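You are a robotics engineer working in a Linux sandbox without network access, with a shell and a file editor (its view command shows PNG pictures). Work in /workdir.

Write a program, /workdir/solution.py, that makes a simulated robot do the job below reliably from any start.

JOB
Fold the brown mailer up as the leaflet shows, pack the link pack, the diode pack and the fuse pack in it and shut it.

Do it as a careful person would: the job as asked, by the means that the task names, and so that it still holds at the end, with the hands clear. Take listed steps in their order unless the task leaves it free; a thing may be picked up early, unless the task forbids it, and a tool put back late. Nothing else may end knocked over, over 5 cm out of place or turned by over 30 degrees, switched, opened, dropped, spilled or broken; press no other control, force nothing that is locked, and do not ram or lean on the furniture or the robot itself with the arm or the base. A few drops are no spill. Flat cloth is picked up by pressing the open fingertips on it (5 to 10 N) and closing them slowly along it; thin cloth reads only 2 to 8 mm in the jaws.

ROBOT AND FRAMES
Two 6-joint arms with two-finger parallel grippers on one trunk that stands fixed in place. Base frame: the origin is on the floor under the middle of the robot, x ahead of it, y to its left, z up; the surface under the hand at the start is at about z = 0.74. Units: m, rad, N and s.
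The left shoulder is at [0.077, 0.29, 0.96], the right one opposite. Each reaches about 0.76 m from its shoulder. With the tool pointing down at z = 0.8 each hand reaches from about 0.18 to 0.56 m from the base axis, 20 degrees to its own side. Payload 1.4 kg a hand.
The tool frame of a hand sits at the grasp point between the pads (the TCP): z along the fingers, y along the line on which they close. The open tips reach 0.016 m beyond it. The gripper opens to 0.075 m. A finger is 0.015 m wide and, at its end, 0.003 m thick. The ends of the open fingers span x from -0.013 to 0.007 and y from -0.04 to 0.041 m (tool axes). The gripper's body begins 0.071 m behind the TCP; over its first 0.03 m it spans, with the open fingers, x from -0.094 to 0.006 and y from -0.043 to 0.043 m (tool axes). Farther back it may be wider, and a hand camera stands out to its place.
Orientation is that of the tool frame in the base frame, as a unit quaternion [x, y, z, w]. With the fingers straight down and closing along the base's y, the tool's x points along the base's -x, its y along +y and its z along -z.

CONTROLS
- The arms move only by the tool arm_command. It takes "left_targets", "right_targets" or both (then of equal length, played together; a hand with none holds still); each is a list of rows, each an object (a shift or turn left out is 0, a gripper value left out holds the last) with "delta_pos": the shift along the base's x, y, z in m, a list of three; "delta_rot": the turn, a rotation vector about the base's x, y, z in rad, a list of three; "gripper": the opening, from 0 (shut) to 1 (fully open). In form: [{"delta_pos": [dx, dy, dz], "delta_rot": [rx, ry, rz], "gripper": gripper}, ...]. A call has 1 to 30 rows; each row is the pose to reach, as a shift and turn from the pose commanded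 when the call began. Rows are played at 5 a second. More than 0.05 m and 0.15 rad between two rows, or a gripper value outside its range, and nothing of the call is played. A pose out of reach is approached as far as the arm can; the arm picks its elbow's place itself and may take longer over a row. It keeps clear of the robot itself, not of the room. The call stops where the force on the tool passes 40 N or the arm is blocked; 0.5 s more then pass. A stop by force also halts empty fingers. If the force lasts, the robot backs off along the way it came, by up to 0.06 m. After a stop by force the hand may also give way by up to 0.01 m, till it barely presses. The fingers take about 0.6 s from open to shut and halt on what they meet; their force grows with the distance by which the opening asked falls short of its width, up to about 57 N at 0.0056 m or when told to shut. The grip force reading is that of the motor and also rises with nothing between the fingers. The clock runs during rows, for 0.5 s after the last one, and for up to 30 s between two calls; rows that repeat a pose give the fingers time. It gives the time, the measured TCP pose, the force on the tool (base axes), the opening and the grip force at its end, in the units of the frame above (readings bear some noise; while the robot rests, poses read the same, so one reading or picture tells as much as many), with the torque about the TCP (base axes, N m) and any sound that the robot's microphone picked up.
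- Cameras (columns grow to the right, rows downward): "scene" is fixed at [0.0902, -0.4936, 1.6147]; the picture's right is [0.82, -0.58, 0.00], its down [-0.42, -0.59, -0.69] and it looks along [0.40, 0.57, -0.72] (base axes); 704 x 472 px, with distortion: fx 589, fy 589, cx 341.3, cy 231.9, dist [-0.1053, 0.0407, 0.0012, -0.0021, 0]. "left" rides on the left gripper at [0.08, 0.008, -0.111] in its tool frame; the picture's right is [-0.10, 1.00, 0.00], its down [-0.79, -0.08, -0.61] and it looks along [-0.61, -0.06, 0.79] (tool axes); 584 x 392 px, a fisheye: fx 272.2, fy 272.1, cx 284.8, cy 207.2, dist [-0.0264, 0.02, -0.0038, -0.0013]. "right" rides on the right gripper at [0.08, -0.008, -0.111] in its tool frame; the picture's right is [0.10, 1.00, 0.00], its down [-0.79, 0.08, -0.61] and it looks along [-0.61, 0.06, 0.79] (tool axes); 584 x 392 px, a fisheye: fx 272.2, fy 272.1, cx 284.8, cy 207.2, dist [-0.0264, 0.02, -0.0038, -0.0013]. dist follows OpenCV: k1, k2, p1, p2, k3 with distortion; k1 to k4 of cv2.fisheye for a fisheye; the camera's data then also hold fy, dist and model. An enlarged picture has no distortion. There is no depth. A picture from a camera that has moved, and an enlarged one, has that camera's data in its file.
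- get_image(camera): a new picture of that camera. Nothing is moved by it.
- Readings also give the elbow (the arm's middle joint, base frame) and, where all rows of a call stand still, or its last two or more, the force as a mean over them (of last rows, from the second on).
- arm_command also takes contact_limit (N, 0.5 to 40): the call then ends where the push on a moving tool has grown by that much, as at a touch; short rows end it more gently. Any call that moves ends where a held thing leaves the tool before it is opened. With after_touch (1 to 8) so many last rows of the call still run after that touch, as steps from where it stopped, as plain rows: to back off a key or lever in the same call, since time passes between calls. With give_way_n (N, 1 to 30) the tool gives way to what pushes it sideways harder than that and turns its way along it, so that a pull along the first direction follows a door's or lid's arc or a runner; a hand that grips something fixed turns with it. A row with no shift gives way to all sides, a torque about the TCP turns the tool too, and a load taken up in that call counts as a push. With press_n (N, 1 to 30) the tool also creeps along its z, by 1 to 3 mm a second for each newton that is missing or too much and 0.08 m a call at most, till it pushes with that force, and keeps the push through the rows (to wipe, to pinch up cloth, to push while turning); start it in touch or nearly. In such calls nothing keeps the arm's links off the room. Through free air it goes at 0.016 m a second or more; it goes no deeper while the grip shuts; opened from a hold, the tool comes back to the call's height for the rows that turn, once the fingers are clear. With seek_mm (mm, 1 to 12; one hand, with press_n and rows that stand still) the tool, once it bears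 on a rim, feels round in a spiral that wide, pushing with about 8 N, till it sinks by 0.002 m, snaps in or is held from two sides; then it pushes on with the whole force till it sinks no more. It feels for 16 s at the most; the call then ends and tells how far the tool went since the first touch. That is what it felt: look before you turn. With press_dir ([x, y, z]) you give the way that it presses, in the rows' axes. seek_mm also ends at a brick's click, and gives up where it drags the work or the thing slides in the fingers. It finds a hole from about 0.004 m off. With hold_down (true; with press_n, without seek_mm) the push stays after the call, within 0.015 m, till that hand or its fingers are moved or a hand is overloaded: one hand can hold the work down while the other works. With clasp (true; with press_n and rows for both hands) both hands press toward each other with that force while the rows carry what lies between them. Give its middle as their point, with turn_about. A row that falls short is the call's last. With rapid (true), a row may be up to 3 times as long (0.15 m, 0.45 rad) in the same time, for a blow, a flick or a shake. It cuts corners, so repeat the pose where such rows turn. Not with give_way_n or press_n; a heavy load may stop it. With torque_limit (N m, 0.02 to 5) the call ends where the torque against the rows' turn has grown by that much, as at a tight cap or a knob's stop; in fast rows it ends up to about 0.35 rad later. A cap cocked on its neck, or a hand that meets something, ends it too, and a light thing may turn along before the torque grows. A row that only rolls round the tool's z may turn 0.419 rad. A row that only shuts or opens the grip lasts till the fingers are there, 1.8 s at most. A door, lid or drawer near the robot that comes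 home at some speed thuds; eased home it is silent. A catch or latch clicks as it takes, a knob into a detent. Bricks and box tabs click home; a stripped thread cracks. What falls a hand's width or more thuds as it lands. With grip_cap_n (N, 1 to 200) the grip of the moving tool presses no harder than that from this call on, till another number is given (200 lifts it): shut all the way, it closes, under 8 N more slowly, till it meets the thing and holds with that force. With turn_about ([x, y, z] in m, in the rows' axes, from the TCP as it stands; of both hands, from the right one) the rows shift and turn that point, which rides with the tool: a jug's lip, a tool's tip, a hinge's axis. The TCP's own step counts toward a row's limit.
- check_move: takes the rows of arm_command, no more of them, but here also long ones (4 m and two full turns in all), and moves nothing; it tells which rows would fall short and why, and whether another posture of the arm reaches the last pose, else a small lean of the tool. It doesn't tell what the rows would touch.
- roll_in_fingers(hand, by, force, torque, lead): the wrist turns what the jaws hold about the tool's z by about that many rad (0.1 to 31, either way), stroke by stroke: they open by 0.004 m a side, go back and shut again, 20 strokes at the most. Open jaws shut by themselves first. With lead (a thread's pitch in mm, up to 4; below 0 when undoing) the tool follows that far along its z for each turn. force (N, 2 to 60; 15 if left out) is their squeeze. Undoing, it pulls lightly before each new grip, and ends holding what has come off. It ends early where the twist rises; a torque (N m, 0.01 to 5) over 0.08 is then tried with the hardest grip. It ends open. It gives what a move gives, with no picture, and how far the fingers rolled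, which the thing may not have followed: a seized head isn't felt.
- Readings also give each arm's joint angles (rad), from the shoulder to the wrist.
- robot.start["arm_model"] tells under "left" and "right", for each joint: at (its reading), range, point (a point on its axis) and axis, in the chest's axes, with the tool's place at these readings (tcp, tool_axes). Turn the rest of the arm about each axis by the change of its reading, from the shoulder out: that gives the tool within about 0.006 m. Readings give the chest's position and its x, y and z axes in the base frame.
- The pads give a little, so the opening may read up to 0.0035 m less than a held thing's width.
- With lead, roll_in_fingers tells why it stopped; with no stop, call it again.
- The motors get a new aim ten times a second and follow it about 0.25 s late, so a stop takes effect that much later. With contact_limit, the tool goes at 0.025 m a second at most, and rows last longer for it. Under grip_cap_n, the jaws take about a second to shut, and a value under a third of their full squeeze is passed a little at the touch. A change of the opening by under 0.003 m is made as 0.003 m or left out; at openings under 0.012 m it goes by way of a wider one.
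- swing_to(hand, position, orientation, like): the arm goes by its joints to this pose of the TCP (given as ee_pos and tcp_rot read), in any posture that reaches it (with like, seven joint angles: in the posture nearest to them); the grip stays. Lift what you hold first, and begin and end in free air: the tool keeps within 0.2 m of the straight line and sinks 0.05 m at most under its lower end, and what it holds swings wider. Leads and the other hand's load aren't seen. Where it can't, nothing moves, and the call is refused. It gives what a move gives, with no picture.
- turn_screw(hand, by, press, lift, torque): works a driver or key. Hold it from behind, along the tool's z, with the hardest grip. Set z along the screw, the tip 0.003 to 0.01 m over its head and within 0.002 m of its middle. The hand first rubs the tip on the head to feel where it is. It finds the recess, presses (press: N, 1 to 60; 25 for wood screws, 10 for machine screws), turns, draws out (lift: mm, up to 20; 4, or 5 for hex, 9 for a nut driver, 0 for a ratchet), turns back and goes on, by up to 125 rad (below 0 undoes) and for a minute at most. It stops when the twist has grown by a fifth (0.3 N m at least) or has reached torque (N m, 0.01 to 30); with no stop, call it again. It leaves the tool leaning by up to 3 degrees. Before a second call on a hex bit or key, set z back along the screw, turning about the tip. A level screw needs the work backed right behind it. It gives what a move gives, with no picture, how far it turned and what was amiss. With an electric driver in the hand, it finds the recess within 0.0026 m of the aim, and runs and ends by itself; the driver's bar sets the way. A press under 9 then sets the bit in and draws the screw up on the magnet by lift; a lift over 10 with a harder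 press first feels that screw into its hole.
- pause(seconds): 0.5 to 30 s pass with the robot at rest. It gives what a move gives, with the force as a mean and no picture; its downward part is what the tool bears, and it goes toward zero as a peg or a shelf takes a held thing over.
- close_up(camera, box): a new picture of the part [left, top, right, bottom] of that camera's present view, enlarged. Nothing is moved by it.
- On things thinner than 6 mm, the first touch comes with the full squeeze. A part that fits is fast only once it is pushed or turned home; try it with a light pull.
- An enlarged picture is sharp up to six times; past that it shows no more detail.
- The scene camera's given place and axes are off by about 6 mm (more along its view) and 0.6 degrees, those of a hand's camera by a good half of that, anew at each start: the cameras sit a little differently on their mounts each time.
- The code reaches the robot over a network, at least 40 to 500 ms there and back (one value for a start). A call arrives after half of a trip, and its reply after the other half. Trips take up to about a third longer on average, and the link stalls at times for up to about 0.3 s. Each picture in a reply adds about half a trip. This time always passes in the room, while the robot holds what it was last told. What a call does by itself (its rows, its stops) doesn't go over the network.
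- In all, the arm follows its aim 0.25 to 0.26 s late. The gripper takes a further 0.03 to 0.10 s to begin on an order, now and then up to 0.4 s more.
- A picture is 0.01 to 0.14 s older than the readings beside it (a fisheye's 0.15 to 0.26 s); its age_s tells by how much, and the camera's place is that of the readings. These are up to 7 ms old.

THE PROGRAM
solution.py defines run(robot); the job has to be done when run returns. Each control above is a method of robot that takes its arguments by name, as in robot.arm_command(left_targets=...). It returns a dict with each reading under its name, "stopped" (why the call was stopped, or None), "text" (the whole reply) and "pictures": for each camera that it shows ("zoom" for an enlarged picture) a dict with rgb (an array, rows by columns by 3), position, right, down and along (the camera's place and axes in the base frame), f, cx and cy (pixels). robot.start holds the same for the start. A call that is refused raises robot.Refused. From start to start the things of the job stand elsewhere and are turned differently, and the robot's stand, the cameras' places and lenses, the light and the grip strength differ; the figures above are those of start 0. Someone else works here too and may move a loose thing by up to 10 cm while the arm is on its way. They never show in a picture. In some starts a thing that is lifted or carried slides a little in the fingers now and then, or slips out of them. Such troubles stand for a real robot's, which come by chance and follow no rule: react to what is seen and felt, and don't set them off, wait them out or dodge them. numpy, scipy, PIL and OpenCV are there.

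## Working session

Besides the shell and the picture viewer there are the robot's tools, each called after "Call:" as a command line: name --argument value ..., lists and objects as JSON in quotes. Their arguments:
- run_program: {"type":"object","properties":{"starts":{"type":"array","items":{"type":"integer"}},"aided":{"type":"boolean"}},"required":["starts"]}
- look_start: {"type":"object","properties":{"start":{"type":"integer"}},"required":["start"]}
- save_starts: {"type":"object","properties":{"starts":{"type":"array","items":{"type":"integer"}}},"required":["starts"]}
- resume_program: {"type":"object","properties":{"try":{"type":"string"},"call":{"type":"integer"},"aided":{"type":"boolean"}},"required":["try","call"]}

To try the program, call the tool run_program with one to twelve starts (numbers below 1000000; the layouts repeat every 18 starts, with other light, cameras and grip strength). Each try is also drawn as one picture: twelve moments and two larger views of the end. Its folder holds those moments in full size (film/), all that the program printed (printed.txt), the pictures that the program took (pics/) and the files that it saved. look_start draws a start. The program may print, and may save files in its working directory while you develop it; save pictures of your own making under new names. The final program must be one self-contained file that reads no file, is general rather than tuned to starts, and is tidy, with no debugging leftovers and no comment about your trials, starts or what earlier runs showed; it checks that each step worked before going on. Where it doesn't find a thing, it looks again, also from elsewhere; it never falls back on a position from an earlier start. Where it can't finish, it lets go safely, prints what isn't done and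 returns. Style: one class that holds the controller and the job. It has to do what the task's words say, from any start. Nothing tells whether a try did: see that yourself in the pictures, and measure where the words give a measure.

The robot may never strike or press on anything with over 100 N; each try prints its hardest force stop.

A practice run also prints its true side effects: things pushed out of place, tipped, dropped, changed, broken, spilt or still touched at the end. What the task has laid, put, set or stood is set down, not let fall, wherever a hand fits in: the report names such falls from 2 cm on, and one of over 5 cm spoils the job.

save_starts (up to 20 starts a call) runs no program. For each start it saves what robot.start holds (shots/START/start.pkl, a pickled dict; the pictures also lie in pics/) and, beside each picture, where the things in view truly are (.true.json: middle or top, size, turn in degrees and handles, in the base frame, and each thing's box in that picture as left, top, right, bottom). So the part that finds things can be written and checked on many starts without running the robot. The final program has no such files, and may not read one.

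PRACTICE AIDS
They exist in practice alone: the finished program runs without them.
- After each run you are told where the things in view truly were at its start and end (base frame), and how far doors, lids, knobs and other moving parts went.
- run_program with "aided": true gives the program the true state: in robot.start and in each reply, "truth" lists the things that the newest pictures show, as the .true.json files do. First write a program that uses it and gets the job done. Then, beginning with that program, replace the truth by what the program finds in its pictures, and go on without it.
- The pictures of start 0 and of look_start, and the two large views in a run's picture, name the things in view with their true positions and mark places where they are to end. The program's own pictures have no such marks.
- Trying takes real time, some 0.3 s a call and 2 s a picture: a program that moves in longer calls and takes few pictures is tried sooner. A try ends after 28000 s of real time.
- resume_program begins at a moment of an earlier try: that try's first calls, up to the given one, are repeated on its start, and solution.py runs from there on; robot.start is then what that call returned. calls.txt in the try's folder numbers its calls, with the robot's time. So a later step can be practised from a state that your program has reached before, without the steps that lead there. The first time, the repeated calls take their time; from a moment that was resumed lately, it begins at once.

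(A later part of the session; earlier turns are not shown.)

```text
truly, parts that move: brown mailer left front ear turns from 90 (shut) to 0 (open) degrees: -0 at the start, -25.1 to 150.2 on the way, 89.5 at the end; brown mailer left outer wall turns from 90 (shut) to 0 (open) degrees: -0 at the start, -0.1 to 90.4 on the way, 89.6 at the end; brown mailer left wall top turns from 90 (shut) to 0 (open) degrees: 0 at the start, -0.1 to 88.1 on the way, 86.9 at the end; brown mailer front wall turns from 90 (shut) to 0 (open) degrees: 0 at the start, 0 to 145.6 on the way, 89.3 at the end; brown mailer left inner wall turns from 90 (shut) to 0 (open) degrees: 0 at the start, 0 to 134.3 on the way, 92.5 at the end; brown mailer left back ear turns from 90 (shut) to 0 (open) degrees: 0 at the start, 0 to 151.8 on the way, 89.5 at the end; brown mailer back wall turns from 90 (shut) to 0 (open) degrees: -0 at the start, -0.1 to 91.2 on the way, 91.2 at the end; brown mailer right inner wall turns from 90 (shut) to 0 (open) degrees: 0 at the start, 0 to 137.7 on the way, 92.8 at the end

start 179: the program ran to its end; ended at 817 s after 418 calls; force stops 0; side effects: none; picture: runs/091_start179/film.png
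truly, at the start (base frame, m): brown mailer middle [0.392, 0.054, 0.741], turned -126.0 degrees; link pack middle [0.3, -0.24, 0.748], turned -41.0 degrees; brown mailer inside top [0.395, 0.051, 0.743], turned -126.0 degrees; diode pack middle [0.494, -0.282, 0.748], turned 77.0 degrees; fuse pack middle [0.655, 0.283, 0.748], turned -61.0 degrees; brown mailer right inner wall middle [0.271, -0.114, 0.741], turned to 0.0 degrees (shut 90.0, open 0.0); brown mailer right back ear middle [0.39, -0.099, 0.741], turned to 0.0 degrees (shut 90.0, open 0.0); brown mailer right wall top middle [0.292, -0.086, 0.741], turned to 0.0 degrees (shut 90.0, open 0.0); brown mailer right lid wing middle [0.468, -0.144, 0.741], turned to 0.0 degrees (shut 90.0, open 0.0); brown mailer front wall middle [0.32, 0.106, 0.741], turned to 0.0 degrees (shut 90.0, open 0.0); brown mailer right outer wall middle [0.313, -0.057, 0.741], turned to -0.0 degrees (shut 90.0, open 0.0); four-stud strip middle [0.33, -0.35, 0.745], turned -3.0 degrees; brown mailer left front ear middle [0.394, 0.206, 0.741], turned to -0.0 degrees (shut 90.0, open 0.0); brown mailer right front ear middle [0.248, 0.003, 0.741], turned to -0.0 degrees (shut 90.0, open 0.0); three-stud strip middle [0.35, -0.4, 0.745], turned 1.0 degrees; brown mailer left outer wall middle [0.471, 0.164, 0.741], turned to -0.0 degrees (shut 90.0, open 0.0)
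truly, at the end (base frame, m): brown mailer right wall top middle [0.39, -0.047, 0.807], turned to 83.7 degrees (shut 90.0, open 0.0); brown mailer left wall top middle [0.381, 0.154, 0.807], turned to 86.0 degrees (shut 90.0, open 0.0); brown mailer right outer wall middle [0.39, -0.05, 0.774], turned to 89.6 degrees (shut 90.0, open 0.0); brown mailer left outer wall middle [0.381, 0.157, 0.774], turned to 89.6 degrees (shut 90.0, open 0.0); brown mailer right inner wall middle [0.39, -0.043, 0.775], turned to 95.6 degrees (shut 90.0, open 0.0); brown mailer right lid wing middle [0.391, -0.037, 0.78], turned to 92.2 degrees (shut 90.0, open 0.0); brown mailer left lid wing middle [0.383, 0.146, 0.78], turned to 89.1 degrees (shut 90.0, open 0.0); brown mailer left inner wall middle [0.381, 0.15, 0.775], turned to 93.4 degrees (shut 90.0, open 0.0); brown mailer lid middle [0.386, 0.054, 0.804], turned to 91.3 degrees (shut 90.0, open 0.0); brown mailer front wall middle [0.329, 0.051, 0.774], turned to 89.2 degrees (shut 90.0, open 0.0); brown mailer tuck flap middle [0.332, 0.051, 0.773], turned to 88.3 degrees (shut 90.0, open 0.0); four-stud strip middle [0.33, -0.35, 0.745], turned -3.0 degrees; brown mailer back wall middle [0.441, 0.056, 0.774], turned to 91.1 degrees (shut 90.0, open 0.0); three-stud strip middle [0.35, -0.4, 0.745], turned 1.0 degrees; five-stud strip middle [0.5, -0.365, 0.745], turned 2.0 degrees; orange riser middle [0.4, -0.45, 0.745], turned -86.0 degrees
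truly, parts that move: brown mailer right inner wall turns from 90 (shut) to 0 (open) degrees: 0 at the start, 0 to 136.7 on the way, 95.6 at the end; brown mailer right back ear turns from 90 (shut) to 0 (open) degrees: 0 at the start, 0 to 164.2 on the way, 89.5 at the end; brown mailer right wall top turns from 90 (shut) to 0 (open) degrees: 0 at the start, -0.9 to 84.4 on the way, 83.7 at the end; brown mailer right lid wing turns from 90 (shut) to 0 (open) degrees: 0 at the start, -10.4 to 162.8 on the way, 92.2 at the end; brown mailer front wall turns from 90 (shut) to 0 (open) degrees: 0 at the start, 0 to 147.2 on the way, 89.2 at the end; brown mailer right outer wall turns from 90 (shut) to 0 (open) degrees: -0 at the start, -0.1 to 90.5 on the way, 89.6 at the end; brown mailer left front ear turns from 90 (shut) to 0 (open) degrees: -0 at the start, -28.3 to 149.8 on the way, 89.5 at the end; brown mailer right front ear turns from 90 (shut) to 0 (open) degrees: -0 at the start, -28.3 to 150 on the way, 89.5 at the end

start 181: the program ran to its end; ended at 822 s after 414 calls; force stops 0; side effects: none; picture: runs/091_start181/film.png
truly, at the start (base frame, m): brown mailer middle [0.272, -0.003, 0.741], turned -69.0 degrees; link pack middle [0.581, -0.307, 0.748], turned -126.0 degrees; brown mailer inside top [0.276, -0.001, 0.743], turned -69.0 degrees; diode pack middle [0.511, -0.189, 0.748], turned 24.0 degrees; fuse pack middle [0.488, 0.261, 0.748], turned 121.0 degrees; brown mailer right inner wall middle [0.345, -0.197, 0.741], turned to 0.0 degrees (shut 90.0, open 0.0); brown mailer left back ear middle [0.31, 0.145, 0.741], turned to 0.0 degrees (shut 90.0, open 0.0); brown mailer right wall top middle [0.333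, -0.164, 0.741], turned to 0.0 degrees (shut 90.0, open 0.0); brown mailer right outer wall middle [0.32, -0.13, 0.741], turned to -0.0 degrees (shut 90.0, open 0.0); brown mailer left lid wing middle [0.396, 0.168, 0.741], turned to 0.0 degrees (shut 90.0, open 0.0); brown mailer left outer wall middle [0.224, 0.124, 0.741], turned to -0.0 degrees (shut 90.0, open 0.0); brown mailer back wall middle [0.356, 0.029, 0.741], turned to -0.0 degrees (shut 90.0, open 0.0); brown mailer left wall top middle [0.212, 0.158, 0.741], turned to 0.0 degrees (shut 90.0, open 0.0); brown mailer right front ear middle [0.234, -0.151, 0.741], turned to -0.0 degrees (shut 90.0, open 0.0); brown mailer lid middle [0.437, 0.06, 0.741], turned to -0.0 degrees (shut 90.0, open 0.0); brown mailer right back ear middle [0.398, -0.089, 0.741], turned to 0.0 degrees (shut 90.0, open 0.0)
truly, at the end (base frame, m): brown mailer right wall top middle [0.408, -0.057, 0.807], turned to 86.7 degrees (shut 90.0, open 0.0); brown mailer left wall top middle [0.397, 0.144, 0.807], turned to 89.3 degrees (shut 90.0, open 0.0); brown mailer right outer wall middle [0.408, -0.06, 0.774], turned to 89.6 degrees (shut 90.0, open 0.0); brown mailer left outer wall middle [0.397, 0.147, 0.774], turned to 89.6 degrees (shut 90.0, open 0.0); brown mailer right inner wall middle [0.407, -0.053, 0.775], turned to 92.6 degrees (shut 90.0, open 0.0); brown mailer right lid wing middle [0.408, -0.047, 0.78], turned to 93.8 degrees (shut 90.0, open 0.0); brown mailer left inner wall middle [0.397, 0.14, 0.775], turned to 90.1 degrees (shut 90.0, open 0.0); brown mailer left lid wing middle [0.399, 0.133, 0.78], turned to 94.9 degrees (shut 90.0, open 0.0); brown mailer lid middle [0.403, 0.043, 0.804], turned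 to 91.2 degrees (shut 90.0, open 0.0); brown mailer front wall middle [0.346, 0.041, 0.774], turned to 89.2 degrees (shut 90.0, open 0.0); brown mailer tuck flap middle [0.349, 0.041, 0.773], turned to 88.4 degrees (shut 90.0, open 0.0); four-stud strip middle [0.28, -0.35, 0.745], turned -3.0 degrees; brown mailer back wall middle [0.458, 0.046, 0.774], turned to 91.1 degrees (shut 90.0, open 0.0); five-stud strip middle [0.45, -0.365, 0.745], turned 2.0 degrees; three-stud strip middle [0.3, -0.4, 0.745], turned 1.0 degrees; orange riser middle [0.35, -0.45, 0.745], turned -86.0 degrees
truly, parts that move: brown mailer right inner wall turns from 90 (shut) to 0 (open) degrees: 0 at the start, 0 to 136.1 on the way, 92.6 at the end; brown mailer left back ear turns from 90 (shut) to 0 (open) degrees: 0 at the start, -0.1 to 157.1 on the way, 89.5 at the end; brown mailer right wall top turns from 90 (shut) to 0 (open) degrees: 0 at the start, -0.2 to 87.5 on the way, 86.7 at the end; brown mailer right outer wall turns from 90 (shut) to 0 (open) degrees: -0 at the start, -0.1 to 90.5 on the way, 89.6 at the end; brown mailer left lid wing turns from 90 (shut) to 0 (open) degrees: 0 at the start, -2.4 to 162.3 on the way, 94.9 at the end; brown mailer left outer wall turns from 90 (shut) to 0 (open) degrees: -0 at the start, -0.1 to 90.4 on the way, 89.6 at the end; brown mailer back wall turns from 90 (shut) to 0 (open) degrees: -0 at the start, -0.1 to 91.2 on the way, 91.1 at the end; brown mailer left wall top turns from 90 (shut) to 0 (open) degrees: 0 at the start, -0.4 to 91.3 on the way, 89.3 at the end

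start 182: the program ran to its end; ended at 941 s after 453 calls; force stops 0; side effects: none; picture: runs/091_start182/film.png
truly, at the start (base frame, m): brown mailer middle [0.419, 0.091, 0.741], turned -120.0 degrees; link pack middle [0.435, -0.182, 0.748], turned 157.0 degrees; brown mailer inside top [0.422, 0.089, 0.743], turned -120.0 degrees; diode pack middle [0.638, -0.166, 0.748], turned 0.0 degrees; fuse pack middle [0.706, 0.369, 0.748], turned -11.0 degrees; brown mailer right inner wall middle [0.317, -0.09, 0.741], turned to 0.0 degrees (shut 90.0, open 0.0); brown mailer right wall top middle [0.334, -0.059, 0.741], turned to 0.0 degrees (shut 90.0, open 0.0); brown mailer right outer wall middle [0.352, -0.028, 0.741], turned to -0.0 degrees (shut 90.0, open 0.0); brown mailer left front ear middle [0.404, 0.243, 0.741], turned to -0.0 degrees (shut 90.0, open 0.0); brown mailer front wall middle [0.342, 0.134, 0.741], turned to 0.0 degrees (shut 90.0, open 0.0); brown mailer right back ear middle [0.433, -0.061, 0.741], turned to 0.0 degrees (shut 90.0, open 0.0); four-stud strip middle [0.38, -0.25, 0.745], turned -3.0 degrees; brown mailer right front ear middle [0.281, 0.025, 0.741], turned to -0.0 degrees (shut 90.0, open 0.0); brown mailer left outer wall middle [0.486, 0.209, 0.741], turned to -0.0 degrees (shut 90.0, open 0.0); brown mailer left wall top middle [0.504, 0.24, 0.741], turned to 0.0 degrees (shut 90.0, open 0.0); three-stud strip middle [0.4, -0.3, 0.745], turned 1.0 degrees
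truly, at the end (base frame, m): brown mailer right wall top middle [0.393, -0.019, 0.807], turned to 90.0 degrees (shut 90.0, open 0.0); brown mailer left wall top middle [0.396, 0.182, 0.807], turned to 88.2 degrees (shut 90.0, open 0.0); brown mailer right outer wall middle [0.393, -0.022, 0.774], turned to 89.6 degrees (shut 90.0, open 0.0); brown mailer right lid wing middle [0.394, -0.011, 0.78], turned to 89.1 degrees (shut 90.0, open 0.0); brown mailer right inner wall middle [0.393, -0.015, 0.775], turned to 89.4 degrees (shut 90.0, open 0.0); brown mailer left outer wall middle [0.396, 0.185, 0.774], turned to 89.6 degrees (shut 90.0, open 0.0); brown mailer left lid wing middle [0.397, 0.174, 0.78], turned to 89.9 degrees (shut 90.0, open 0.0); brown mailer left inner wall middle [0.396, 0.178, 0.775], turned to 91.1 degrees (shut 90.0, open 0.0); four-stud strip middle [0.38, -0.25, 0.745], turned -3.0 degrees; brown mailer lid middle [0.395, 0.082, 0.804], turned to 91.0 degrees (shut 90.0, open 0.0); three-stud strip middle [0.4, -0.3, 0.745], turned 1.0 degrees; brown mailer front wall middle [0.338, 0.082, 0.774], turned to 89.3 degrees (shut 90.0, open 0.0); brown mailer tuck flap middle [0.341, 0.082, 0.773], turned to 88.6 degrees (shut 90.0, open 0.0); brown mailer back wall middle [0.45, 0.081, 0.774], turned to 91.1 degrees (shut 90.0, open 0.0); two-stud strip middle [0.36, -0.355, 0.745], turned -5.0 degrees; orange riser middle [0.45, -0.35, 0.745], turned -86.0 degrees
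truly, parts that move: brown mailer right inner wall turns from 90 (shut) to 0 (open) degrees: 0 at the start, 0 to 137.4 on the way, 89.4 at the end; brown mailer right wall top turns from 90 (shut) to 0 (open) degrees: 0 at the start, -1.1 to 90.7 on the way, 90 at the end; brown mailer right outer wall turns from 90 (shut) to 0 (open) degrees: -0 at the start, -0.1 to 90.4 on the way, 89.6 at the end; brown mailer left front ear turns from 90 (shut) to 0 (open) degrees: -0 at the start, -25.8 to 150.2 on the way, 89.5 at the end; brown mailer front wall turns from 90 (shut) to 0 (open) degrees: 0 at the start, 0 to 145.8 on the way, 89.3 at the end; brown mailer right back ear turns from 90 (shut) to 0 (open) degrees: 0 at the start, 0 to 160.5 on the way, 89.5 at the end; brown mailer right front ear turns from 90 (shut) to 0 (open) degrees: -0 at the start, -25.8 to 150.6 on the way, 89.5 at the end; brown mailer left outer wall turns from 90 (shut) to 0 (open) degrees: -0 at the start, -0.1 to 90.4 on the way, 89.6 at the end

start 184: the program ran to its end; ended at 993 s after 412 calls; force stops 0; side effects: none; picture: runs/091_start184/film.png
truly, at the start (base frame, m): brown mailer middle [0.346, 0.033, 0.741], turned -117.0 degrees; link pack middle [0.377, -0.234, 0.748], turned -134.0 degrees; brown mailer inside top [0.349, 0.031, 0.743], turned -117.0 degrees; diode pack middle [0.509, -0.245, 0.748], turned 23.0 degrees; fuse pack middle [0.454, 0.343, 0.748], turned 64.0 degrees; brown mailer front wall middle [0.266, 0.073, 0.741], turned to 0.0 degrees (shut 90.0, open 0.0); brown mailer left front ear middle [0.324, 0.184, 0.741], turned to -0.0 degrees (shut 90.0, open 0.0); brown mailer right outer wall middle [0.284,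 -0.088, 0.741], turned to -0.0 degrees (shut 90.0, open 0.0); brown mailer right wall top middle [0.267, -0.12, 0.741], turned to 0.0 degrees (shut 90.0, open 0.0); brown mailer left outer wall middle [0.407, 0.154, 0.741], turned to -0.0 degrees (shut 90.0, open 0.0); brown mailer right back ear middle [0.367, -0.118, 0.741], turned to 0.0 degrees (shut 90.0, open 0.0); brown mailer right inner wall middle [0.251, -0.152, 0.741], turned to 0.0 degrees (shut 90.0, open 0.0); brown mailer left wall top middle [0.424, 0.186, 0.741], turned to 0.0 degrees (shut 90.0, open 0.0); brown mailer back wall middle [0.425, -0.008, 0.741], turned to -0.0 degrees (shut 90.0, open 0.0); brown mailer right front ear middle [0.211, -0.039, 0.741], turned to -0.0 degrees (shut 90.0, open 0.0); brown mailer left back ear middle [0.48, 0.104, 0.741], turned to 0.0 degrees (shut 90.0, open 0.0)
truly, at the end (base frame, m): brown mailer right wall top middle [0.399, -0.05, 0.807], turned to 89.7 degrees (shut 90.0, open 0.0); brown mailer left wall top middle [0.397, 0.15, 0.807], turned to 85.9 degrees (shut 90.0, open 0.0); brown mailer right outer wall middle [0.4, -0.054, 0.774], turned to 89.6 degrees (shut 90.0, open 0.0); brown mailer left outer wall middle [0.397, 0.153, 0.774], turned to 89.6 degrees (shut 90.0, open 0.0); brown mailer right inner wall middle [0.399, -0.047, 0.775], turned to 89.6 degrees (shut 90.0, open 0.0); brown mailer right lid wing middle [0.401, -0.041, 0.78], turned to 92.5 degrees (shut 90.0, open 0.0); brown mailer left inner wall middle [0.397, 0.146, 0.775], turned to 93.5 degrees (shut 90.0, open 0.0); brown mailer lid middle [0.399, 0.05, 0.804], turned to 91.3 degrees (shut 90.0, open 0.0); brown mailer front wall middle [0.341, 0.049, 0.774],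 turned to 89.3 degrees (shut 90.0, open 0.0); four-stud strip middle [0.28, -0.35, 0.745], turned -3.0 degrees; brown mailer back wall middle [0.454, 0.05, 0.774], turned to 91.1 degrees (shut 90.0, open 0.0); five-stud strip middle [0.45, -0.365, 0.745], turned 2.0 degrees; three-stud strip middle [0.3, -0.4, 0.745], turned 1.0 degrees; orange riser middle [0.35, -0.45, 0.745], turned -86.0 degrees; orange riser middle [0.44, -0.44, 0.745], turned -95.0 degrees; two-stud strip middle [0.26, -0.455, 0.745], turned -5.0 degrees
truly, parts that move: brown mailer front wall turns from 90 (shut) to 0 (open) degrees: 0 at the start, 0 to 147.2 on the way, 89.3 at the end; brown mailer left front ear turns from 90 (shut) to 0 (open) degrees: -0 at the start, -28 to 150.7 on the way, 89.5 at the end; brown mailer right outer wall turns from 90 (shut) to 0 (open) degrees: -0 at the start, -0.1 to 90.5 on the way, 89.6 at the end; brown mailer right wall top turns from 90 (shut) to 0 (open) degrees: 0 at the start, -0.1 to 90.6 on the way, 89.7 at the end; brown mailer left outer wall turns from 90 (shut) to 0 (open) degrees: -0 at the start, -0.1 to 90.4 on the way, 89.6 at the end; brown mailer right back ear turns from 90 (shut) to 0 (open) degrees: 0 at the start, 0 to 160.8 on the way, 89.5 at the end; brown mailer right inner wall turns from 90 (shut) to 0 (open) degrees: 0 at the start, 0 to 136.6 on the way, 89.6 at the end; brown mailer left wall top turns from 90 (shut) to 0 (open) degrees: 0 at the start, -0.1 to 87.4 on the way, 85.9 at the end
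Setback: the front did not stay folded

start 186: the program ran to its end; ended at 890 s after 403 calls; force stops 0; side effects: none; picture: runs/091_start186/film.png
truly, at the start (base frame, m): brown mailer middle [0.436, 0.152, 0.741], turned -88.0 degrees; link pack middle [0.569, -0.149, 0.748], turned 9.0 degrees; brown mailer inside top [0.44, 0.152, 0.743], turned -88.0 degrees; diode pack middle [0.621, -0.052, 0.748], turned -139.0 degrees; fuse pack middle [0.551, 0.445, 0.748], turned -116.0 degrees; brown mailer left front ear middle [0.344, 0.274, 0.741], turned to -0.0 degrees (shut 90.0, open 0.0); brown mailer front wall middle [0.347, 0.149, 0.741], turned to 0.0 degrees (shut 90.0, open 0.0); brown mailer left outer wall middle [0.431, 0.287, 0.741], turned to -0.0 degrees (shut 90.0, open 0.0); two-stud strip middle [0.36, -0.305, 0.745], turned -5.0 degrees; brown mailer left wall top middle [0.43, 0.323, 0.741], turned to 0.0 degrees (shut 90.0, open 0.0); brown mailer left inner wall middle [0.429, 0.359, 0.741], turned to 0.0 degrees (shut 90.0, open 0.0); orange riser middle [0.45, -0.3, 0.745], turned -86.0 degrees; three-stud strip middle [0.4, -0.25, 0.745], turned 1.0 degrees; brown mailer left back ear middle [0.519, 0.279, 0.741], turned to 0.0 degrees (shut 90.0, open 0.0); brown mailer right front ear middle [0.353, 0.024, 0.741], turned to -0.0 degrees (shut 90.0, open 0.0); brown mailer back wall middle [0.525, 0.155, 0.741], turned to -0.0 degrees (shut 90.0, open 0.0)
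truly, at the end (base frame, m): brown mailer right wall top middle [0.398, -0.018, 0.807], turned to 84.4 degrees (shut 90.0, open 0.0); brown mailer left wall top middle [0.396, 0.183, 0.807], turned to 88.3 degrees (shut 90.0, open 0.0); brown mailer right outer wall middle [0.398, -0.021, 0.774], turned to 89.6 degrees (shut 90.0, open 0.0); brown mailer right lid wing middle [0.399, -0.009, 0.78], turned to 90.5 degrees (shut 90.0, open 0.0); brown mailer right inner wall middle [0.398, -0.014, 0.775], turned to 94.9 degrees (shut 90.0, open 0.0); four-stud strip middle [0.38, -0.2, 0.745], turned -3.0 degrees; brown mailer left outer wall middle [0.396, 0.186, 0.774], turned to 89.6 degrees (shut 90.0, open 0.0); brown mailer left lid wing middle [0.397, 0.175, 0.78], turned to 90.1 degrees (shut 90.0, open 0.0); brown mailer left inner wall middle [0.396, 0.179, 0.775], turned to 91.1 degrees (shut 90.0, open 0.0); three-stud strip middle [0.4, -0.25, 0.745], turned 1.0 degrees; brown mailer lid middle [0.397, 0.083, 0.804], turned to 91.2 degrees (shut 90.0, open 0.0); two-stud strip middle [0.36, -0.305, 0.745], turned -5.0 degrees; brown mailer front wall middle [0.34, 0.082, 0.774], turned to 89.2 degrees (shut 90.0, open 0.0); orange riser middle [0.45, -0.3, 0.745], turned -86.0 degrees; five-stud strip middle [0.55, -0.215, 0.745], turned 2.0 degrees; orange riser middle [0.54, -0.29, 0.745], turned -95.0 degrees
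truly, parts that move: brown mailer left front ear turns from 90 (shut) to 0 (open) degrees: -0 at the start, -18.8 to 148.7 on the way, 89.5 at the end; brown mailer front wall turns from 90 (shut) to 0 (open) degrees: 0 at the start, 0 to 143.3 on the way, 89.2 at the end; brown mailer left outer wall turns from 90 (shut) to 0 (open) degrees: -0 at the start, -0.1 to 90.4 on the way, 89.6 at the end; brown mailer left wall top turns from 90 (shut) to 0 (open) degrees: 0 at the start, -0.5 to 90.1 on the way, 88.3 at the end; brown mailer left inner wall turns from 90 (shut) to 0 (open) degrees: 0 at the start, 0 to 137.4 on the way, 91.1 at the end; brown mailer left back ear turns from 90 (shut) to 0 (open) degrees: 0 at the start, 0 to 148.6 on the way, 89.5 at the end; brown mailer right front ear turns from 90 (shut) to 0 (open) degrees: -0 at the start, -18.8 to 149.5 on the way, 89.5 at the end; brown mailer back wall turns from 90 (shut) to 0 (open) degrees: -0 at the start, -0.1 to 91.2 on the way, 91.2 at the end

start 187: the program ran to its end; ended at 984 s after 424 calls; force stops 1, the hardest at 40 N; side effects: none; picture: runs/091_start187/film.png
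truly, at the start (base frame, m): brown mailer middle [0.43, 0.164, 0.741], turned -76.0 degrees; link pack middle [0.488, -0.142, 0.748], turned 161.0 degrees; brown mailer inside top [0.434, 0.165, 0.743], turned -76.0 degrees; diode pack middle [0.692, -0.064, 0.748], turned 170.0 degrees; fuse pack middle [0.656, 0.393, 0.748], turned -175.0 degrees; brown mailer front wall middle [0.344, 0.142, 0.741], turned to 0.0 degrees (shut 90.0, open 0.0); brown mailer left front ear middle [0.315, 0.264, 0.741], turned to -0.0 degrees (shut 90.0, open 0.0); two-stud strip middle [0.41, -0.305, 0.745], turned -5.0 degrees; brown mailer left outer wall middle [0.397, 0.296, 0.741], turned to -0.0 degrees (shut 90.0, open 0.0); brown mailer left wall top middle [0.388, 0.331, 0.741], turned to 0.0 degrees (shut 90.0, open 0.0); three-stud strip middle [0.45, -0.25, 0.745], turned 1.0 degrees; brown mailer right front ear middle [0.376, 0.021, 0.741], turned to -0.0 degrees (shut 90.0, open 0.0); orange riser middle [0.5, -0.3, 0.745], turned -86.0 degrees; brown mailer left inner wall middle [0.38, 0.365, 0.741], turned to 0.0 degrees (shut 90.0, open 0.0); four-stud strip middle [0.43, -0.2, 0.745], turned -3.0 degrees; beige fuse middle [0.465, -0.615, 0.745], turned -2.0 degrees
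truly, at the end (base frame, m): brown mailer right wall top middle [0.4, -0.015, 0.807], turned to 87.4 degrees (shut 90.0, open 0.0); brown mailer left wall top middle [0.39, 0.185, 0.807], turned to 89.1 degrees (shut 90.0, open 0.0); brown mailer right outer wall middle [0.4, -0.019, 0.774], turned to 89.6 degrees (shut 90.0, open 0.0); brown mailer right lid wing middle [0.401, -0.007, 0.78], turned to 91.4 degrees (shut 90.0, open 0.0); brown mailer right inner wall middle [0.4, -0.012, 0.775], turned to 92.0 degrees (shut 90.0, open 0.0); brown mailer left outer wall middle [0.39, 0.188, 0.774], turned to 89.6 degrees (shut 90.0, open 0.0); brown mailer left inner wall middle [0.39, 0.181, 0.775], turned to 90.2 degrees (shut 90.0, open 0.0); brown mailer left lid wing middle [0.392, 0.175, 0.78], turned to 92.7 degrees (shut 90.0, open 0.0); four-stud strip middle [0.43, -0.2, 0.745], turned -3.0 degrees; three-stud strip middle [0.45, -0.25, 0.745], turned 1.0 degrees; brown mailer lid middle [0.395, 0.085, 0.804], turned to 91.2 degrees (shut 90.0, open 0.0); brown mailer front wall middle [0.338, 0.082, 0.774], turned to 89.3 degrees (shut 90.0, open 0.0); brown mailer tuck flap middle [0.341, 0.082, 0.773], turned to 88.4 degrees (shut 90.0, open 0.0); two-stud strip middle [0.41, -0.305, 0.745], turned -5.0 degrees; orange riser middle [0.5, -0.3, 0.745], turned -86.0 degrees; five-stud strip middle [0.6, -0.219, 0.745], turned -3.0 degrees
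truly, parts that move: brown mailer front wall turns from 90 (shut) to 0 (open) degrees: 0 at the start, 0 to 145 on the way, 89.3 at the end; brown mailer left front ear turns from 90 (shut) to 0 (open) degrees: -0 at the start, -23.5 to 150.2 on the way, 89.5 at the end; brown mailer left outer wall turns from 90 (shut) to 0 (open) degrees: -0 at the start, -0.1 to 90.4 on the way, 89.6 at the end; brown mailer left wall top turns from 90 (shut) to 0 (open) degrees: 0 at the start, -0.4 to 90.7 on the way, 89.1 at the end; brown mailer right front ear turns from 90 (shut) to 0 (open) degrees: -0 at the start, -23.5 to 150.2 on the way, 89.5 at the end; brown mailer left inner wall turns from 90 (shut) to 0 (open) degrees: 0 at the start, 0 to 137.2 on the way, 90.2 at the end; brown mailer right inner wall turns from 90 (shut) to 0 (open) degrees: 0 at the start, 0 to 136.9 on the way, 92 at the end; brown mailer right wall top turns from 90 (shut) to 0 (open) degrees: 0 at the start, -0.8 to 88.1 on the way, 87.4 at the end
Setback: stopped in row 4 (left hand): the force on the tool passed its limit at 40 N (the readings are from after the stop); the commanded pose is now the measured one

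start 191: the program ran to its end; ended at 817 s after 403 calls; force stops 0; side effects: none; picture: runs/091_start191/film.png
truly, at the start (base frame, m): brown mailer middle [0.438, 0.084, 0.741], turned -86.0 degrees; link pack middle [0.678, -0.249, 0.748], turned 169.0 degrees; brown mailer inside top [0.442, 0.084, 0.743], turned -86.0 degrees; diode pack middle [0.614, -0.136, 0.748], turned 16.0 degrees; fuse pack middle [0.699, 0.289, 0.748], turned -158.0 degrees; brown mailer right inner wall middle [0.453, -0.123, 0.741], turned to 0.0 degrees (shut 90.0, open 0.0); brown mailer right front ear middle [0.36, -0.047, 0.741], turned to -0.0 degrees (shut 90.0, open 0.0); brown mailer right wall top middle [0.451, -0.088, 0.741], turned to 0.0 degrees (shut 90.0, open 0.0); four-stud strip middle [0.43, -0.3, 0.745], turned -3.0 degrees; brown mailer right outer wall middle [0.448, -0.052, 0.741], turned to -0.0 degrees (shut 90.0, open 0.0); three-stud strip middle [0.45, -0.35, 0.745], turned 1.0 degrees; brown mailer left front ear middle [0.342, 0.202, 0.741], turned to -0.0 degrees (shut 90.0, open 0.0); brown mailer front wall middle [0.35, 0.077, 0.741], turned to 0.0 degrees (shut 90.0, open 0.0); brown mailer right back ear middle [0.535, -0.035, 0.741], turned to 0.0 degrees (shut 90.0, open 0.0); two-stud strip middle [0.41, -0.405, 0.745], turned -5.0 degrees; brown mailer left outer wall middle [0.429, 0.219, 0.741], turned to -0.0 degrees (shut 90.0, open 0.0)
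truly, at the end (base frame, m): brown mailer right wall top middle [0.39, -0.071, 0.807], turned to 81.3 degrees (shut 90.0, open 0.0); brown mailer right outer wall middle [0.39, -0.074, 0.774], turned to 89.6 degrees (shut 90.0, open 0.0); brown mailer left wall top middle [0.389, 0.129, 0.807], turned to 89.0 degrees (shut 90.0, open 0.0); brown mailer right lid wing middle [0.391, -0.063, 0.78], turned to 89.7 degrees (shut 90.0, open 0.0); brown mailer right inner wall middle [0.39, -0.067, 0.776], turned to 98.0 degrees (shut 90.0, open 0.0); brown mailer left outer wall middle [0.389, 0.133, 0.774], turned to 89.6 degrees (shut 90.0, open 0.0); brown mailer left lid wing middle [0.39, 0.122, 0.78], turned to 89.2 degrees (shut 90.0, open 0.0); brown mailer left inner wall middle [0.389, 0.126, 0.775], turned to 90.4 degrees (shut 90.0, open 0.0); four-stud strip middle [0.43, -0.3, 0.745], turned -3.0 degrees; brown mailer lid middle [0.39, 0.029, 0.804], turned to 91.3 degrees (shut 90.0, open 0.0); brown mailer front wall middle [0.333, 0.029, 0.774], turned to 89.2 degrees (shut 90.0, open 0.0); brown mailer tuck flap middle [0.336, 0.029, 0.773], turned to 88.4 degrees (shut 90.0, open 0.0); brown mailer back wall middle [0.446, 0.03, 0.774], turned to 91.1 degrees (shut 90.0, open 0.0); three-stud strip middle [0.45, -0.35, 0.745], turned 1.0 degrees; two-stud strip middle [0.41, -0.405, 0.745], turned -5.0 degrees; orange riser middle [0.5, -0.4, 0.745], turned -86.0 degrees
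truly, parts that move: brown mailer right inner wall turns from 90 (shut) to 0 (open) degrees: 0 at the start, 0 to 137.4 on the way, 98 at the end; brown mailer right front ear turns from 90 (shut) to 0 (open) degrees: -0 at the start, -22.8 to 149.9 on the way, 89.5 at the end; brown mailer right wall top turns from 90 (shut) to 0 (open) degrees: 0 at the start, -1 to 82.2 on the way, 81.3 at the end; brown mailer right outer wall turns from 90 (shut) to 0 (open) degrees: -0 at the start, -0.1 to 90.4 on the way, 89.6 at the end; brown mailer left front ear turns from 90 (shut) to 0 (open) degrees: -0 at the start, -22.8 to 149.4 on the way, 89.5 at the end; brown mailer front wall turns from 90 (shut) to 0 (open) degrees: 0 at the start, 0 to 144.8 on the way, 89.2 at the end; brown mailer right back ear turns from 90 (shut) to 0 (open) degrees: 0 at the start, 0 to 154.1 on the way, 89.5 at the end; brown mailer left outer wall turns from 90 (shut) to 0 (open) degrees: -0 at the start, -0.1 to 90.4 on the way, 89.6 at the end

start 192: the program ran to its end; ended at 830 s after 401 calls; force stops 0; side effects: none; picture: runs/091_start192/film.png
truly, at the start (base frame, m): brown mailer middle [0.374, 0.099, 0.741], turned -86.0 degrees; link pack middle [0.336, -0.191, 0.748], turned 2.0 degrees; brown mailer inside top [0.378, 0.099, 0.743], turned -86.0 degrees; diode pack middle [0.528, -0.128, 0.748], turned -128.0 degrees; fuse pack middle [0.551, 0.324, 0.748], turned -122.0 degrees; brown mailer right front ear middle [0.294, -0.032, 0.741], turned to -0.0 degrees (shut 90.0, open 0.0); brown mailer front wall middle [0.285, 0.093, 0.741], turned to 0.0 degrees (shut 90.0, open 0.0); brown mailer right outer wall middle [0.382, -0.037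, 0.741], turned to -0.0 degrees (shut 90.0, open 0.0); brown mailer right wall top middle [0.385, -0.073, 0.741], turned to 0.0 degrees (shut 90.0, open 0.0); brown mailer left front ear middle [0.278, 0.218, 0.741], turned to -0.0 degrees (shut 90.0, open 0.0); brown mailer right inner wall middle [0.387, -0.108, 0.741], turned to 0.0 degrees (shut 90.0, open 0.0); brown mailer left outer wall middle [0.365, 0.234, 0.741], turned to -0.0 degrees (shut 90.0, open 0.0); brown mailer left wall top middle [0.363, 0.27, 0.741], turned to 0.0 degrees (shut 90.0, open 0.0); brown mailer back wall middle [0.463, 0.104, 0.741], turned to -0.0 degrees (shut 90.0, open 0.0); brown mailer left inner wall middle [0.36, 0.305, 0.741], turned to 0.0 degrees (shut 90.0, open 0.0); brown mailer left back ear middle [0.453, 0.229, 0.741], turned to 0.0 degrees (shut 90.0, open 0.0)
truly, at the end (base frame, m): brown mailer middle [0.39, 0.074, 0.741], turned -88.0 degrees; brown mailer right wall top middle [0.393, -0.026, 0.807], turned to 89.1 degrees (shut 90.0, open 0.0); brown mailer left wall top middle [0.387, 0.175, 0.807], turned to 86.3 degrees (shut 90.0, open 0.0); brown mailer right outer wall middle [0.393, -0.029, 0.774], turned to 89.6 degrees (shut 90.0, open 0.0); brown mailer right inner wall middle [0.393, -0.022, 0.775], turned to 90.3 degrees (shut 90.0, open 0.0); brown mailer right lid wing middle [0.394, -0.016, 0.78], turned to 93.9 degrees (shut 90.0, open 0.0); brown mailer left outer wall middle [0.386, 0.178, 0.774], turned to 89.6 degrees (shut 90.0, open 0.0); brown mailer left inner wall middle [0.387, 0.171, 0.775], turned to 93.0 degrees (shut 90.0, open 0.0); four-stud strip middle [0.33, -0.25, 0.745], turned -3.0 degrees; brown mailer lid middle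 [0.39, 0.074, 0.804], turned to 91.2 degrees (shut 90.0, open 0.0); three-stud strip middle [0.35, -0.3, 0.745], turned 1.0 degrees; brown mailer front wall middle [0.333, 0.073, 0.774], turned to 89.3 degrees (shut 90.0, open 0.0); brown mailer tuck flap middle [0.336, 0.073, 0.773], turned to 88.4 degrees (shut 90.0, open 0.0); brown mailer back wall middle [0.445, 0.076, 0.774], turned to 91.1 degrees (shut 90.0, open 0.0); five-stud strip middle [0.5, -0.265, 0.745], turned 2.0 degrees; two-stud strip middle [0.31, -0.355, 0.745], turned -5.0 degrees
truly, parts that move: brown mailer right front ear turns from 90 (shut) to 0 (open) degrees: -0 at the start, -27.9 to 149.5 on the way, 89.5 at the end; brown mailer front wall turns from 90 (shut) to 0 (open) degrees: 0 at the start, 0 to 147.1 on the way, 89.3 at the end; brown mailer right outer wall turns from 90 (shut) to 0 (open) degrees: -0 at the start, -0.1 to 90.5 on the way, 89.6 at the end; brown mailer right wall top turns from 90 (shut) to 0 (open) degrees: 0 at the start, -0.5 to 89.9 on the way, 89.1 at the end; brown mailer left front ear turns from 90 (shut) to 0 (open) degrees: -0 at the start, -27.9 to 147.4 on the way, 89.5 at the end; brown mailer right inner wall turns from 90 (shut) to 0 (open) degrees: 0 at the start, 0 to 136.8 on the way, 90.3 at the end; brown mailer left outer wall turns from 90 (shut) to 0 (open) degrees: -0 at the start, -0.1 to 90.4 on the way, 89.6 at the end; brown mailer left wall top turns from 90 (shut) to 0 (open) degrees: 0 at the start, -0.8 to 87.8 on the way, 86.3 at the end
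Setback: the flap would not give way

start 203: the program ran to its end; ended at 840 s after 431 calls; force stops 0; side effects: none; picture: runs/091_start203/film.png
truly, at the start (base frame, m): brown mailer middle [0.335, 0.168, 0.741], turned -119.0 degrees; link pack middle [0.397, -0.194, 0.748], turned 27.0 degrees; brown mailer inside top [0.338, 0.166, 0.743], turned -119.0 degrees; diode pack middle [0.577, -0.181, 0.748], turned 30.0 degrees; fuse pack middle [0.563, 0.372, 0.748], turned 45.0 degrees; brown mailer right back ear middle [0.351, 0.016, 0.741], turned to 0.0 degrees (shut 90.0, open 0.0); brown mailer right inner wall middle [0.234, -0.013, 0.741], turned to 0.0 degrees (shut 90.0, open 0.0); brown mailer right wall top middle [0.251, 0.018, 0.741], turned to 0.0 degrees (shut 90.0, open 0.0); brown mailer right lid wing middle [0.433, -0.019, 0.741], turned to 0.0 degrees (shut 90.0, open 0.0); brown mailer front wall middle [0.257, 0.211, 0.741], turned to 0.0 degrees (shut 90.0, open 0.0); brown mailer right outer wall middle [0.269, 0.049, 0.741], turned to -0.0 degrees (shut 90.0, open 0.0); brown mailer right front ear middle [0.197, 0.102, 0.741], turned to -0.0 degrees (shut 90.0, open 0.0); four-stud strip middle [0.28, -0.25, 0.745], turned -3.0 degrees; brown mailer back wall middle [0.413, 0.125, 0.741], turned to -0.0 degrees (shut 90.0, open 0.0); brown mailer left front ear middle [0.319, 0.32, 0.741], turned to -0.0 degrees (shut 90.0, open 0.0); brown mailer left outer wall middle [0.401, 0.287, 0.741], turned to -0.0 degrees (shut 90.0, open 0.0)
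truly, at the end (base frame, m): brown mailer right wall top middle [0.398, -0.016, 0.807], turned to 85.6 degrees (shut 90.0, open 0.0); brown mailer left wall top middle [0.39, 0.184, 0.807], turned to 85.8 degrees (shut 90.0, open 0.0); brown mailer right outer wall middle [0.398, -0.019, 0.774], turned to 89.6 degrees (shut 90.0, open 0.0); brown mailer right lid wing middle [0.398, -0.008, 0.78], turned to 89.1 degrees (shut 90.0, open 0.0); brown mailer right inner wall middle [0.397, -0.012, 0.775], turned to 93.8 degrees (shut 90.0, open 0.0); brown mailer left outer wall middle [0.39, 0.188, 0.774], turned to 89.6 degrees (shut 90.0, open 0.0); brown mailer left inner wall middle [0.39, 0.181, 0.775], turned to 93.6 degrees (shut 90.0, open 0.0); four-stud strip middle [0.28, -0.25, 0.745], turned -3.0 degrees; five-stud strip middle [0.45, -0.265, 0.745], turned 2.0 degrees; brown mailer lid middle [0.394, 0.084, 0.804], turned to 91.3 degrees (shut 90.0, open 0.0); three-stud strip middle [0.3, -0.3, 0.745], turned 1.0 degrees; brown mailer front wall middle [0.337, 0.082, 0.774], turned to 89.3 degrees (shut 90.0, open 0.0); brown mailer tuck flap middle [0.34, 0.082, 0.773], turned to 88.3 degrees (shut 90.0, open 0.0); orange riser middle [0.35, -0.35, 0.745], turned -86.0 degrees; orange riser middle [0.44, -0.34, 0.745], turned -95.0 degrees; two-stud strip middle [0.26, -0.355, 0.745], turned -5.0 degrees
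truly, parts that move: brown mailer right back ear turns from 90 (shut) to 0 (open) degrees: 0 at the start, -0.1 to 155.6 on the way, 89.5 at the end; brown mailer right inner wall turns from 90 (shut) to 0 (open) degrees: 0 at the start, 0 to 136.5 on the way, 93.8 at the end; brown mailer right wall top turns from 90 (shut) to 0 (open) degrees: 0 at the start, -0.5 to 86.2 on the way, 85.6 at the end; brown mailer right lid wing turns from 90 (shut) to 0 (open) degrees: 0 at the start, -10.3 to 154.4 on the way, 89.1 at the end; brown mailer front wall turns from 90 (shut) to 0 (open) degrees: 0 at the start, 0 to 145.6 on the way, 89.3 at the end; brown mailer right outer wall turns from 90 (shut) to 0 (open) degrees: -0 at the start, -0.1 to 90.5 on the way, 89.6 at the end; brown mailer right front ear turns from 90 (shut) to 0 (open) degrees: -0 at the start, -25.3 to 150.3 on the way, 89.5 at the end; brown mailer back wall turns from 90 (shut) to 0 (open) degrees: -0 at the start, -0.1 to 91.2 on the way, 91.2 at the end
```

```bash
cd /workdir && cp solution.py solution_091.py.txt && for s in 176 177 178 179 181 182 184 186 187 191 192 203; do echo "== $s"; cat runs/091_start$s/printed.txt | cut -c1-200; done; ls runs/091_start176 runs/091_start176/film; ls runs/091_start176/pics | tail -30
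```

```text
== 176
Setback: the front did not stay folded
== 177
== 178
== 179
== 181
== 182
== 184
Setback: the front did not stay folded
== 186
== 187
Setback: stopped in row 4 (left hand): the force on the tool passed its limit at 40 N (the readings are from after the stop); the commanded pose is now the measured one
== 191
== 192
Setback: the flap would not give way
== 203
runs/091_start176:
calls.txt
film
film.png
pics
printed.txt
solution.py

runs/091_start176/film:
00_0s.png
01_41s.png
02_66s.png
03_104s.png
04_156s.png
05_197s.png
06_277s.png
07_346s.png
08_483s.png
09_665s.png
10_741s.png
11_825s.png
355_left.json
355_left.png
358_left.json
358_left.png
364_right.json
364_right.png
370_left.json
370_left.png
372_left.json
372_left.png
389_right.json
389_right.png
400_right.json
400_right.png
408_left.json
408_left.png
411_left.json
411_left.png
422_left.json
422_left.png
432_left.json
432_left.png
437_right.json
437_right.png
439_right.json
439_right.png
452_left.json
452_left.png
453_right.json
453_right.png
```

View /workdir/runs/091_start187/film.png

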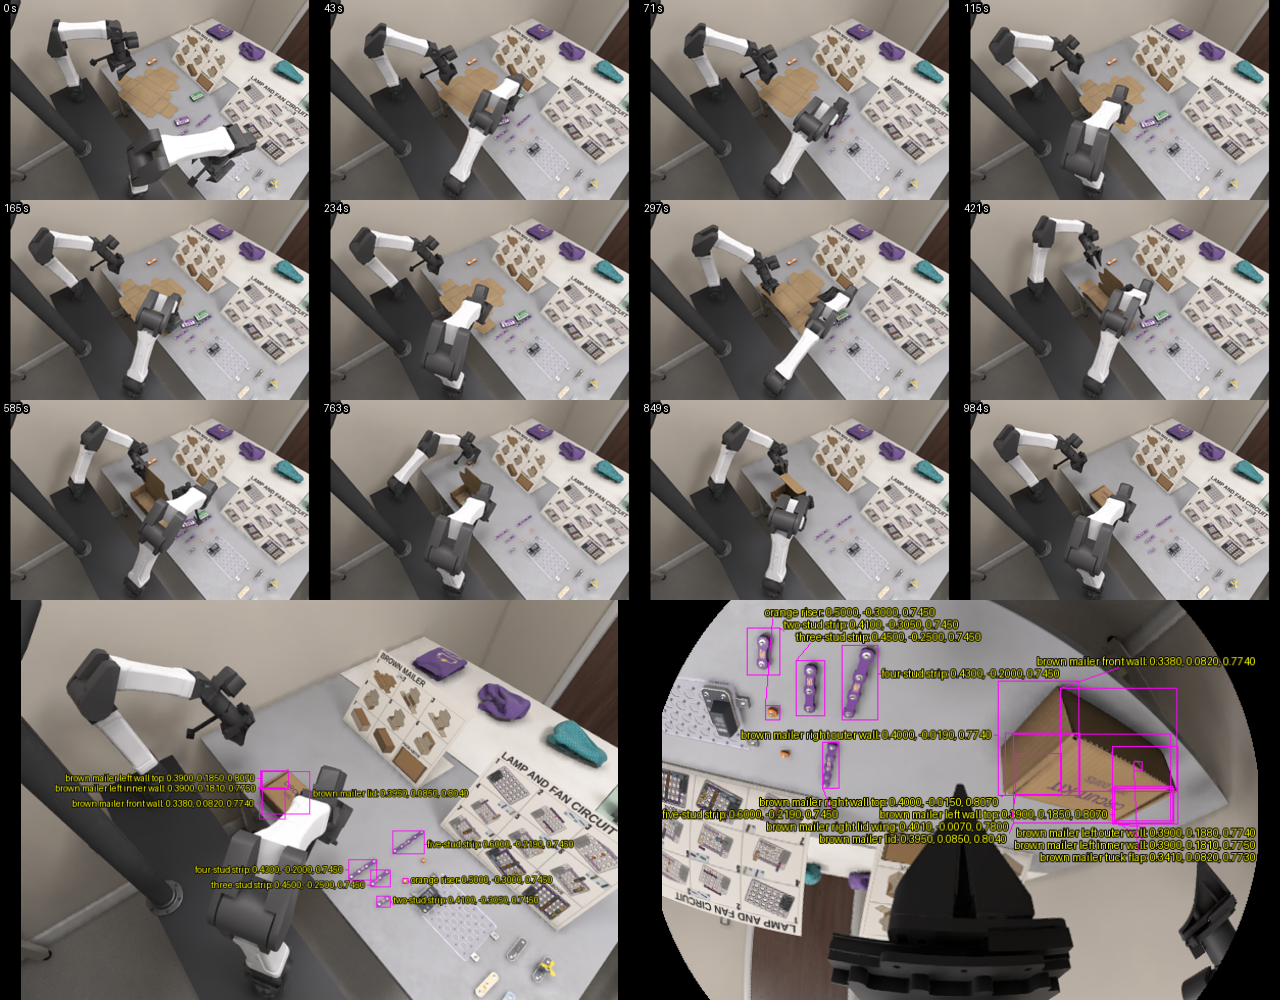

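```bash
cd /workdir && sed -n 1195,1310p solution.py; awk 'length>120 {print FILENAME": "FNR": "length}' solution.py; grep -n -i "get_image\|gripper" runs/091_start176/calls.txt | tail -5; tail -150 runs/091_start176/calls.txt | cut -c1-110 | head -70
```

```text
        for T in SEARCH * 2:
            for hand in sorted(HANDS, key=lambda hand: -SIGN[hand] * SLOTS[name]):
                if self.packs[name]:
                    return
                self.frame = self.site
                self.travel({hand: (T, 0)}, hold=2)
                self.packs[name] = find_pack([self.view(hand)], self.state, name)
                self.rest(hand)
        if not self.packs[name]:
            raise RuntimeError(f'the {name} was not found')

    def is_packed(self, name):
        pack = self.packs[name]
        return pack and (np.abs(apply(invert(self.mailer()), [*pack[:2], TABLE])[:2]) < (.04, .085)).all()

    def pack(self, name):
        """Puts one pack in the tray and sees that it lies there."""
        self.let_go()
        for trial in range(10):
            if self.is_packed(name):
                return
            self.shift_tray(.05)
            if not self.packs[name]:
                self.search(name)
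                continue
            grasp = self.grasp(self.packs[name])
            if grasp is None or (trial < 5 and self.is_hemmed_in(self.packs[name])):
                way = self.plan_slide(name, grown(self.obstacles, .028), 100)[1]
                if way is not None:
                    self.slide(name, *way)
                    continue
            if grasp is None:
                break
            hand = self.hand_for(self.packs[name][1])
            T = self.hover(hand, name, grasp, JAWS)
            try:
                if T is not None:
                    self.carry(hand, name, T)
            except RuntimeError:
                self.carrying = False
                self.withdraw(hand)
                self.packs[name] = find_pack([self.view(hand)], self.state, name)
            self.look(hand)
        raise RuntimeError(f'the {name} could not be packed')

    def holds_pack(self, hand):
        return .012 < self.gap(hand) < .052

    def carry(self, hand, name, T):
        """Takes a pack and lays it in the tray; if that fails time and again, it is put back."""
        frame = self.frame
        self.move({hand: [shifted(T, z=.03), shifted(T, z=.012), shifted(T, z=.005), T]}, step=.02)
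        self.move({hand: (T, 0)}, hold=4, grip_cap_n=22)
        for _ in range(3):
            if not self.holds_pack(hand):
                raise RuntimeError('the pack is not in the grip')
            try:
                return self.lay_in(hand, name)
            except RuntimeError:
                self.wait(1)
        self.frame = frame
        self.travel({hand: [shifted(self.here(hand), z=.08), shifted(T, z=.1)]})
        self.move({hand: [shifted(T, z=.012), shifted(T, z=.004)]}, step=.02)
        raise RuntimeError('the pack would not go in')

    def lay_in(self, hand, name):
        y = SIGN[hand] * SLOTS[name]
        end = astride([.007, y, .0125 + .076 * abs(y)], 33, 190 * y)
        self.carrying, self.frame = True, self.mailer()
        T = self.here(hand)
        self.move({hand: shifted(T, z=.04)}, step=.02)
        T = shifted(T, z=max(.04, .095 - apply(T, TIP)[2]))
        self.travel({hand: [T, *self.detour(hand, T), shifted(end, -.05, .2 - y, .095)]})
        if not self.locate([self.view(OTHER[hand])], {}):
            raise RuntimeError('the tray was not recognised')
        if not self.holds_pack(hand):
            raise RuntimeError('the pack has slipped out')
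        self.travel({hand: shifted(end, -.03, -.3 * y, .095)})
        self.move({hand: [shifted(end, -.008, -.25 * y, .075), shifted(end, 0, -.15 * y, .025), shifted(end, z=.008),
                          end]}, step=.02, hold=1)
        self.carrying = False
        self.move({hand: (end, self.gap(hand) + .009)}, hold=2)
        self.move({hand: [shifted(end, z=.02), shifted(end, -.008, -.25 * y, .07), shifted(end, -.035, -.3 * y, .11)]},
                  step=.025)
        self.travel({hand: (OVER_TRAY, JAWS)}, hold=2)
        self.packs[name] = find_pack([self.view(hand)], self.state, name)
    # ------------------------------------------------------------------ folding

    def grip(self, hand, T):
        """Shuts the jaws on a panel's faces."""
        self.move({hand: (T, 0)}, hold=3, grip_cap_n=200)
        if self.gap(hand) < GRIPPED:
            raise RuntimeError('the grip missed the card')

    def pin(self, hand, T, force, gap=0.):
        """Holds the floor down with the fingertips."""
        self.move({hand: [(shifted(T, z=.03), gap), shifted(T, z=.008), shifted(T, z=.004), (T, gap, -2 * Z),
                          (T, gap, -force * Z)]}, step=.02, grip_cap_n=20)

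    def unpin(self, hand):
        T = self.here(hand)
        self.move({hand: [(T, None, SLACK), shifted(T, z=.088)]}, step=.03, angle=.13)

    def withdraw(self, hand):
        """Lets go and backs a hand out along its fingers and up."""
        T = self.here(hand)
        gap = min(JAWS, max(.025, self.gap(hand) + .012))
        self.move({hand: [(T, gap, SLACK)] * 4 + [backed(T, .03), shifted(backed(T, .04), z=.06)]}, step=.015, hold=2)

    def off_site(self, site):
        """How far the mailer's flap ends lie from where they would be at this site."""
        ends = [[0, .2, 0], [0, -.2, 0]]
        return np.linalg.norm(apply(self.mailer(), ends) - apply(site, ends), axis=1).max()

    def bring(self, tolerance=.011):
        """Draws the blank to the work site with the fingertips of both hands."""
solution.py: 137: 122
solution.py: 159: 122
solution.py: 1422: 124
solution.py: 1652: 122
382:382 776.8 s get_image
386:386 784.7 s get_image
388:388 786.3 s get_image
400:400 824.4 s get_image
401:401 824.6 s get_image
252 516.9 s swing_to
253 517.0 s get_image
254 519.9 s arm_command
255 520.0 s get_image
256 522.6 s arm_command
257 526.2 s arm_command
258 527.6 s arm_command
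259 530.2 s arm_command
260 530.3 s get_image
261 532.3 s arm_command
262 534.7 s arm_command
263 536.0 s arm_command
264 538.2 s arm_command
265 541.8 s arm_command
266 541.9 s get_image
267 545.4 s arm_command
268 545.5 s get_image
269 549.1 s arm_command
270 549.2 s get_image
271 552.0 s arm_command
272 556.0 s arm_command
273 556.8 s arm_command
274 557.6 s arm_command
275 559.8 s arm_command
276 559.9 s get_image
277 563.2 s arm_command
278 566.2 s arm_command
279 566.3 s get_image
280 568.8 s arm_command
281 569.8 s arm_command
282 570.6 s arm_command
283 571.4 s arm_command
284 573.6 s arm_command
285 573.7 s get_image
286 576.5 s arm_command
287 580.3 s arm_command
288 580.4 s get_image
289 582.7 s arm_command
290 585.9 s arm_command
291 587.3 s arm_command
292 591.3 s arm_command
293 591.4 s get_image
294 593.5 s arm_command
295 595.9 s arm_command
296 597.3 s arm_command
297 599.5 s arm_command
298 603.3 s arm_command
299 603.4 s get_image
300 607.0 s arm_command
301 607.1 s get_image
302 610.2 s arm_command
303 610.3 s get_image
304 613.0 s arm_command
305 614.0 s arm_command
306 614.8 s arm_command
307 615.6 s arm_command
308 617.8 s arm_command
309 617.9 s get_image
310 620.6 s arm_command
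311 623.8 s arm_command
312 623.9 s get_image
313 626.2 s arm_command
314 630.0 s arm_command
315 631.6 s arm_command
316 635.2 s arm_command
317 635.2 s get_image
318 637.2 s arm_command
319 639.6 s arm_command
320 641.0 s arm_command
321 643.0 s arm_command
```

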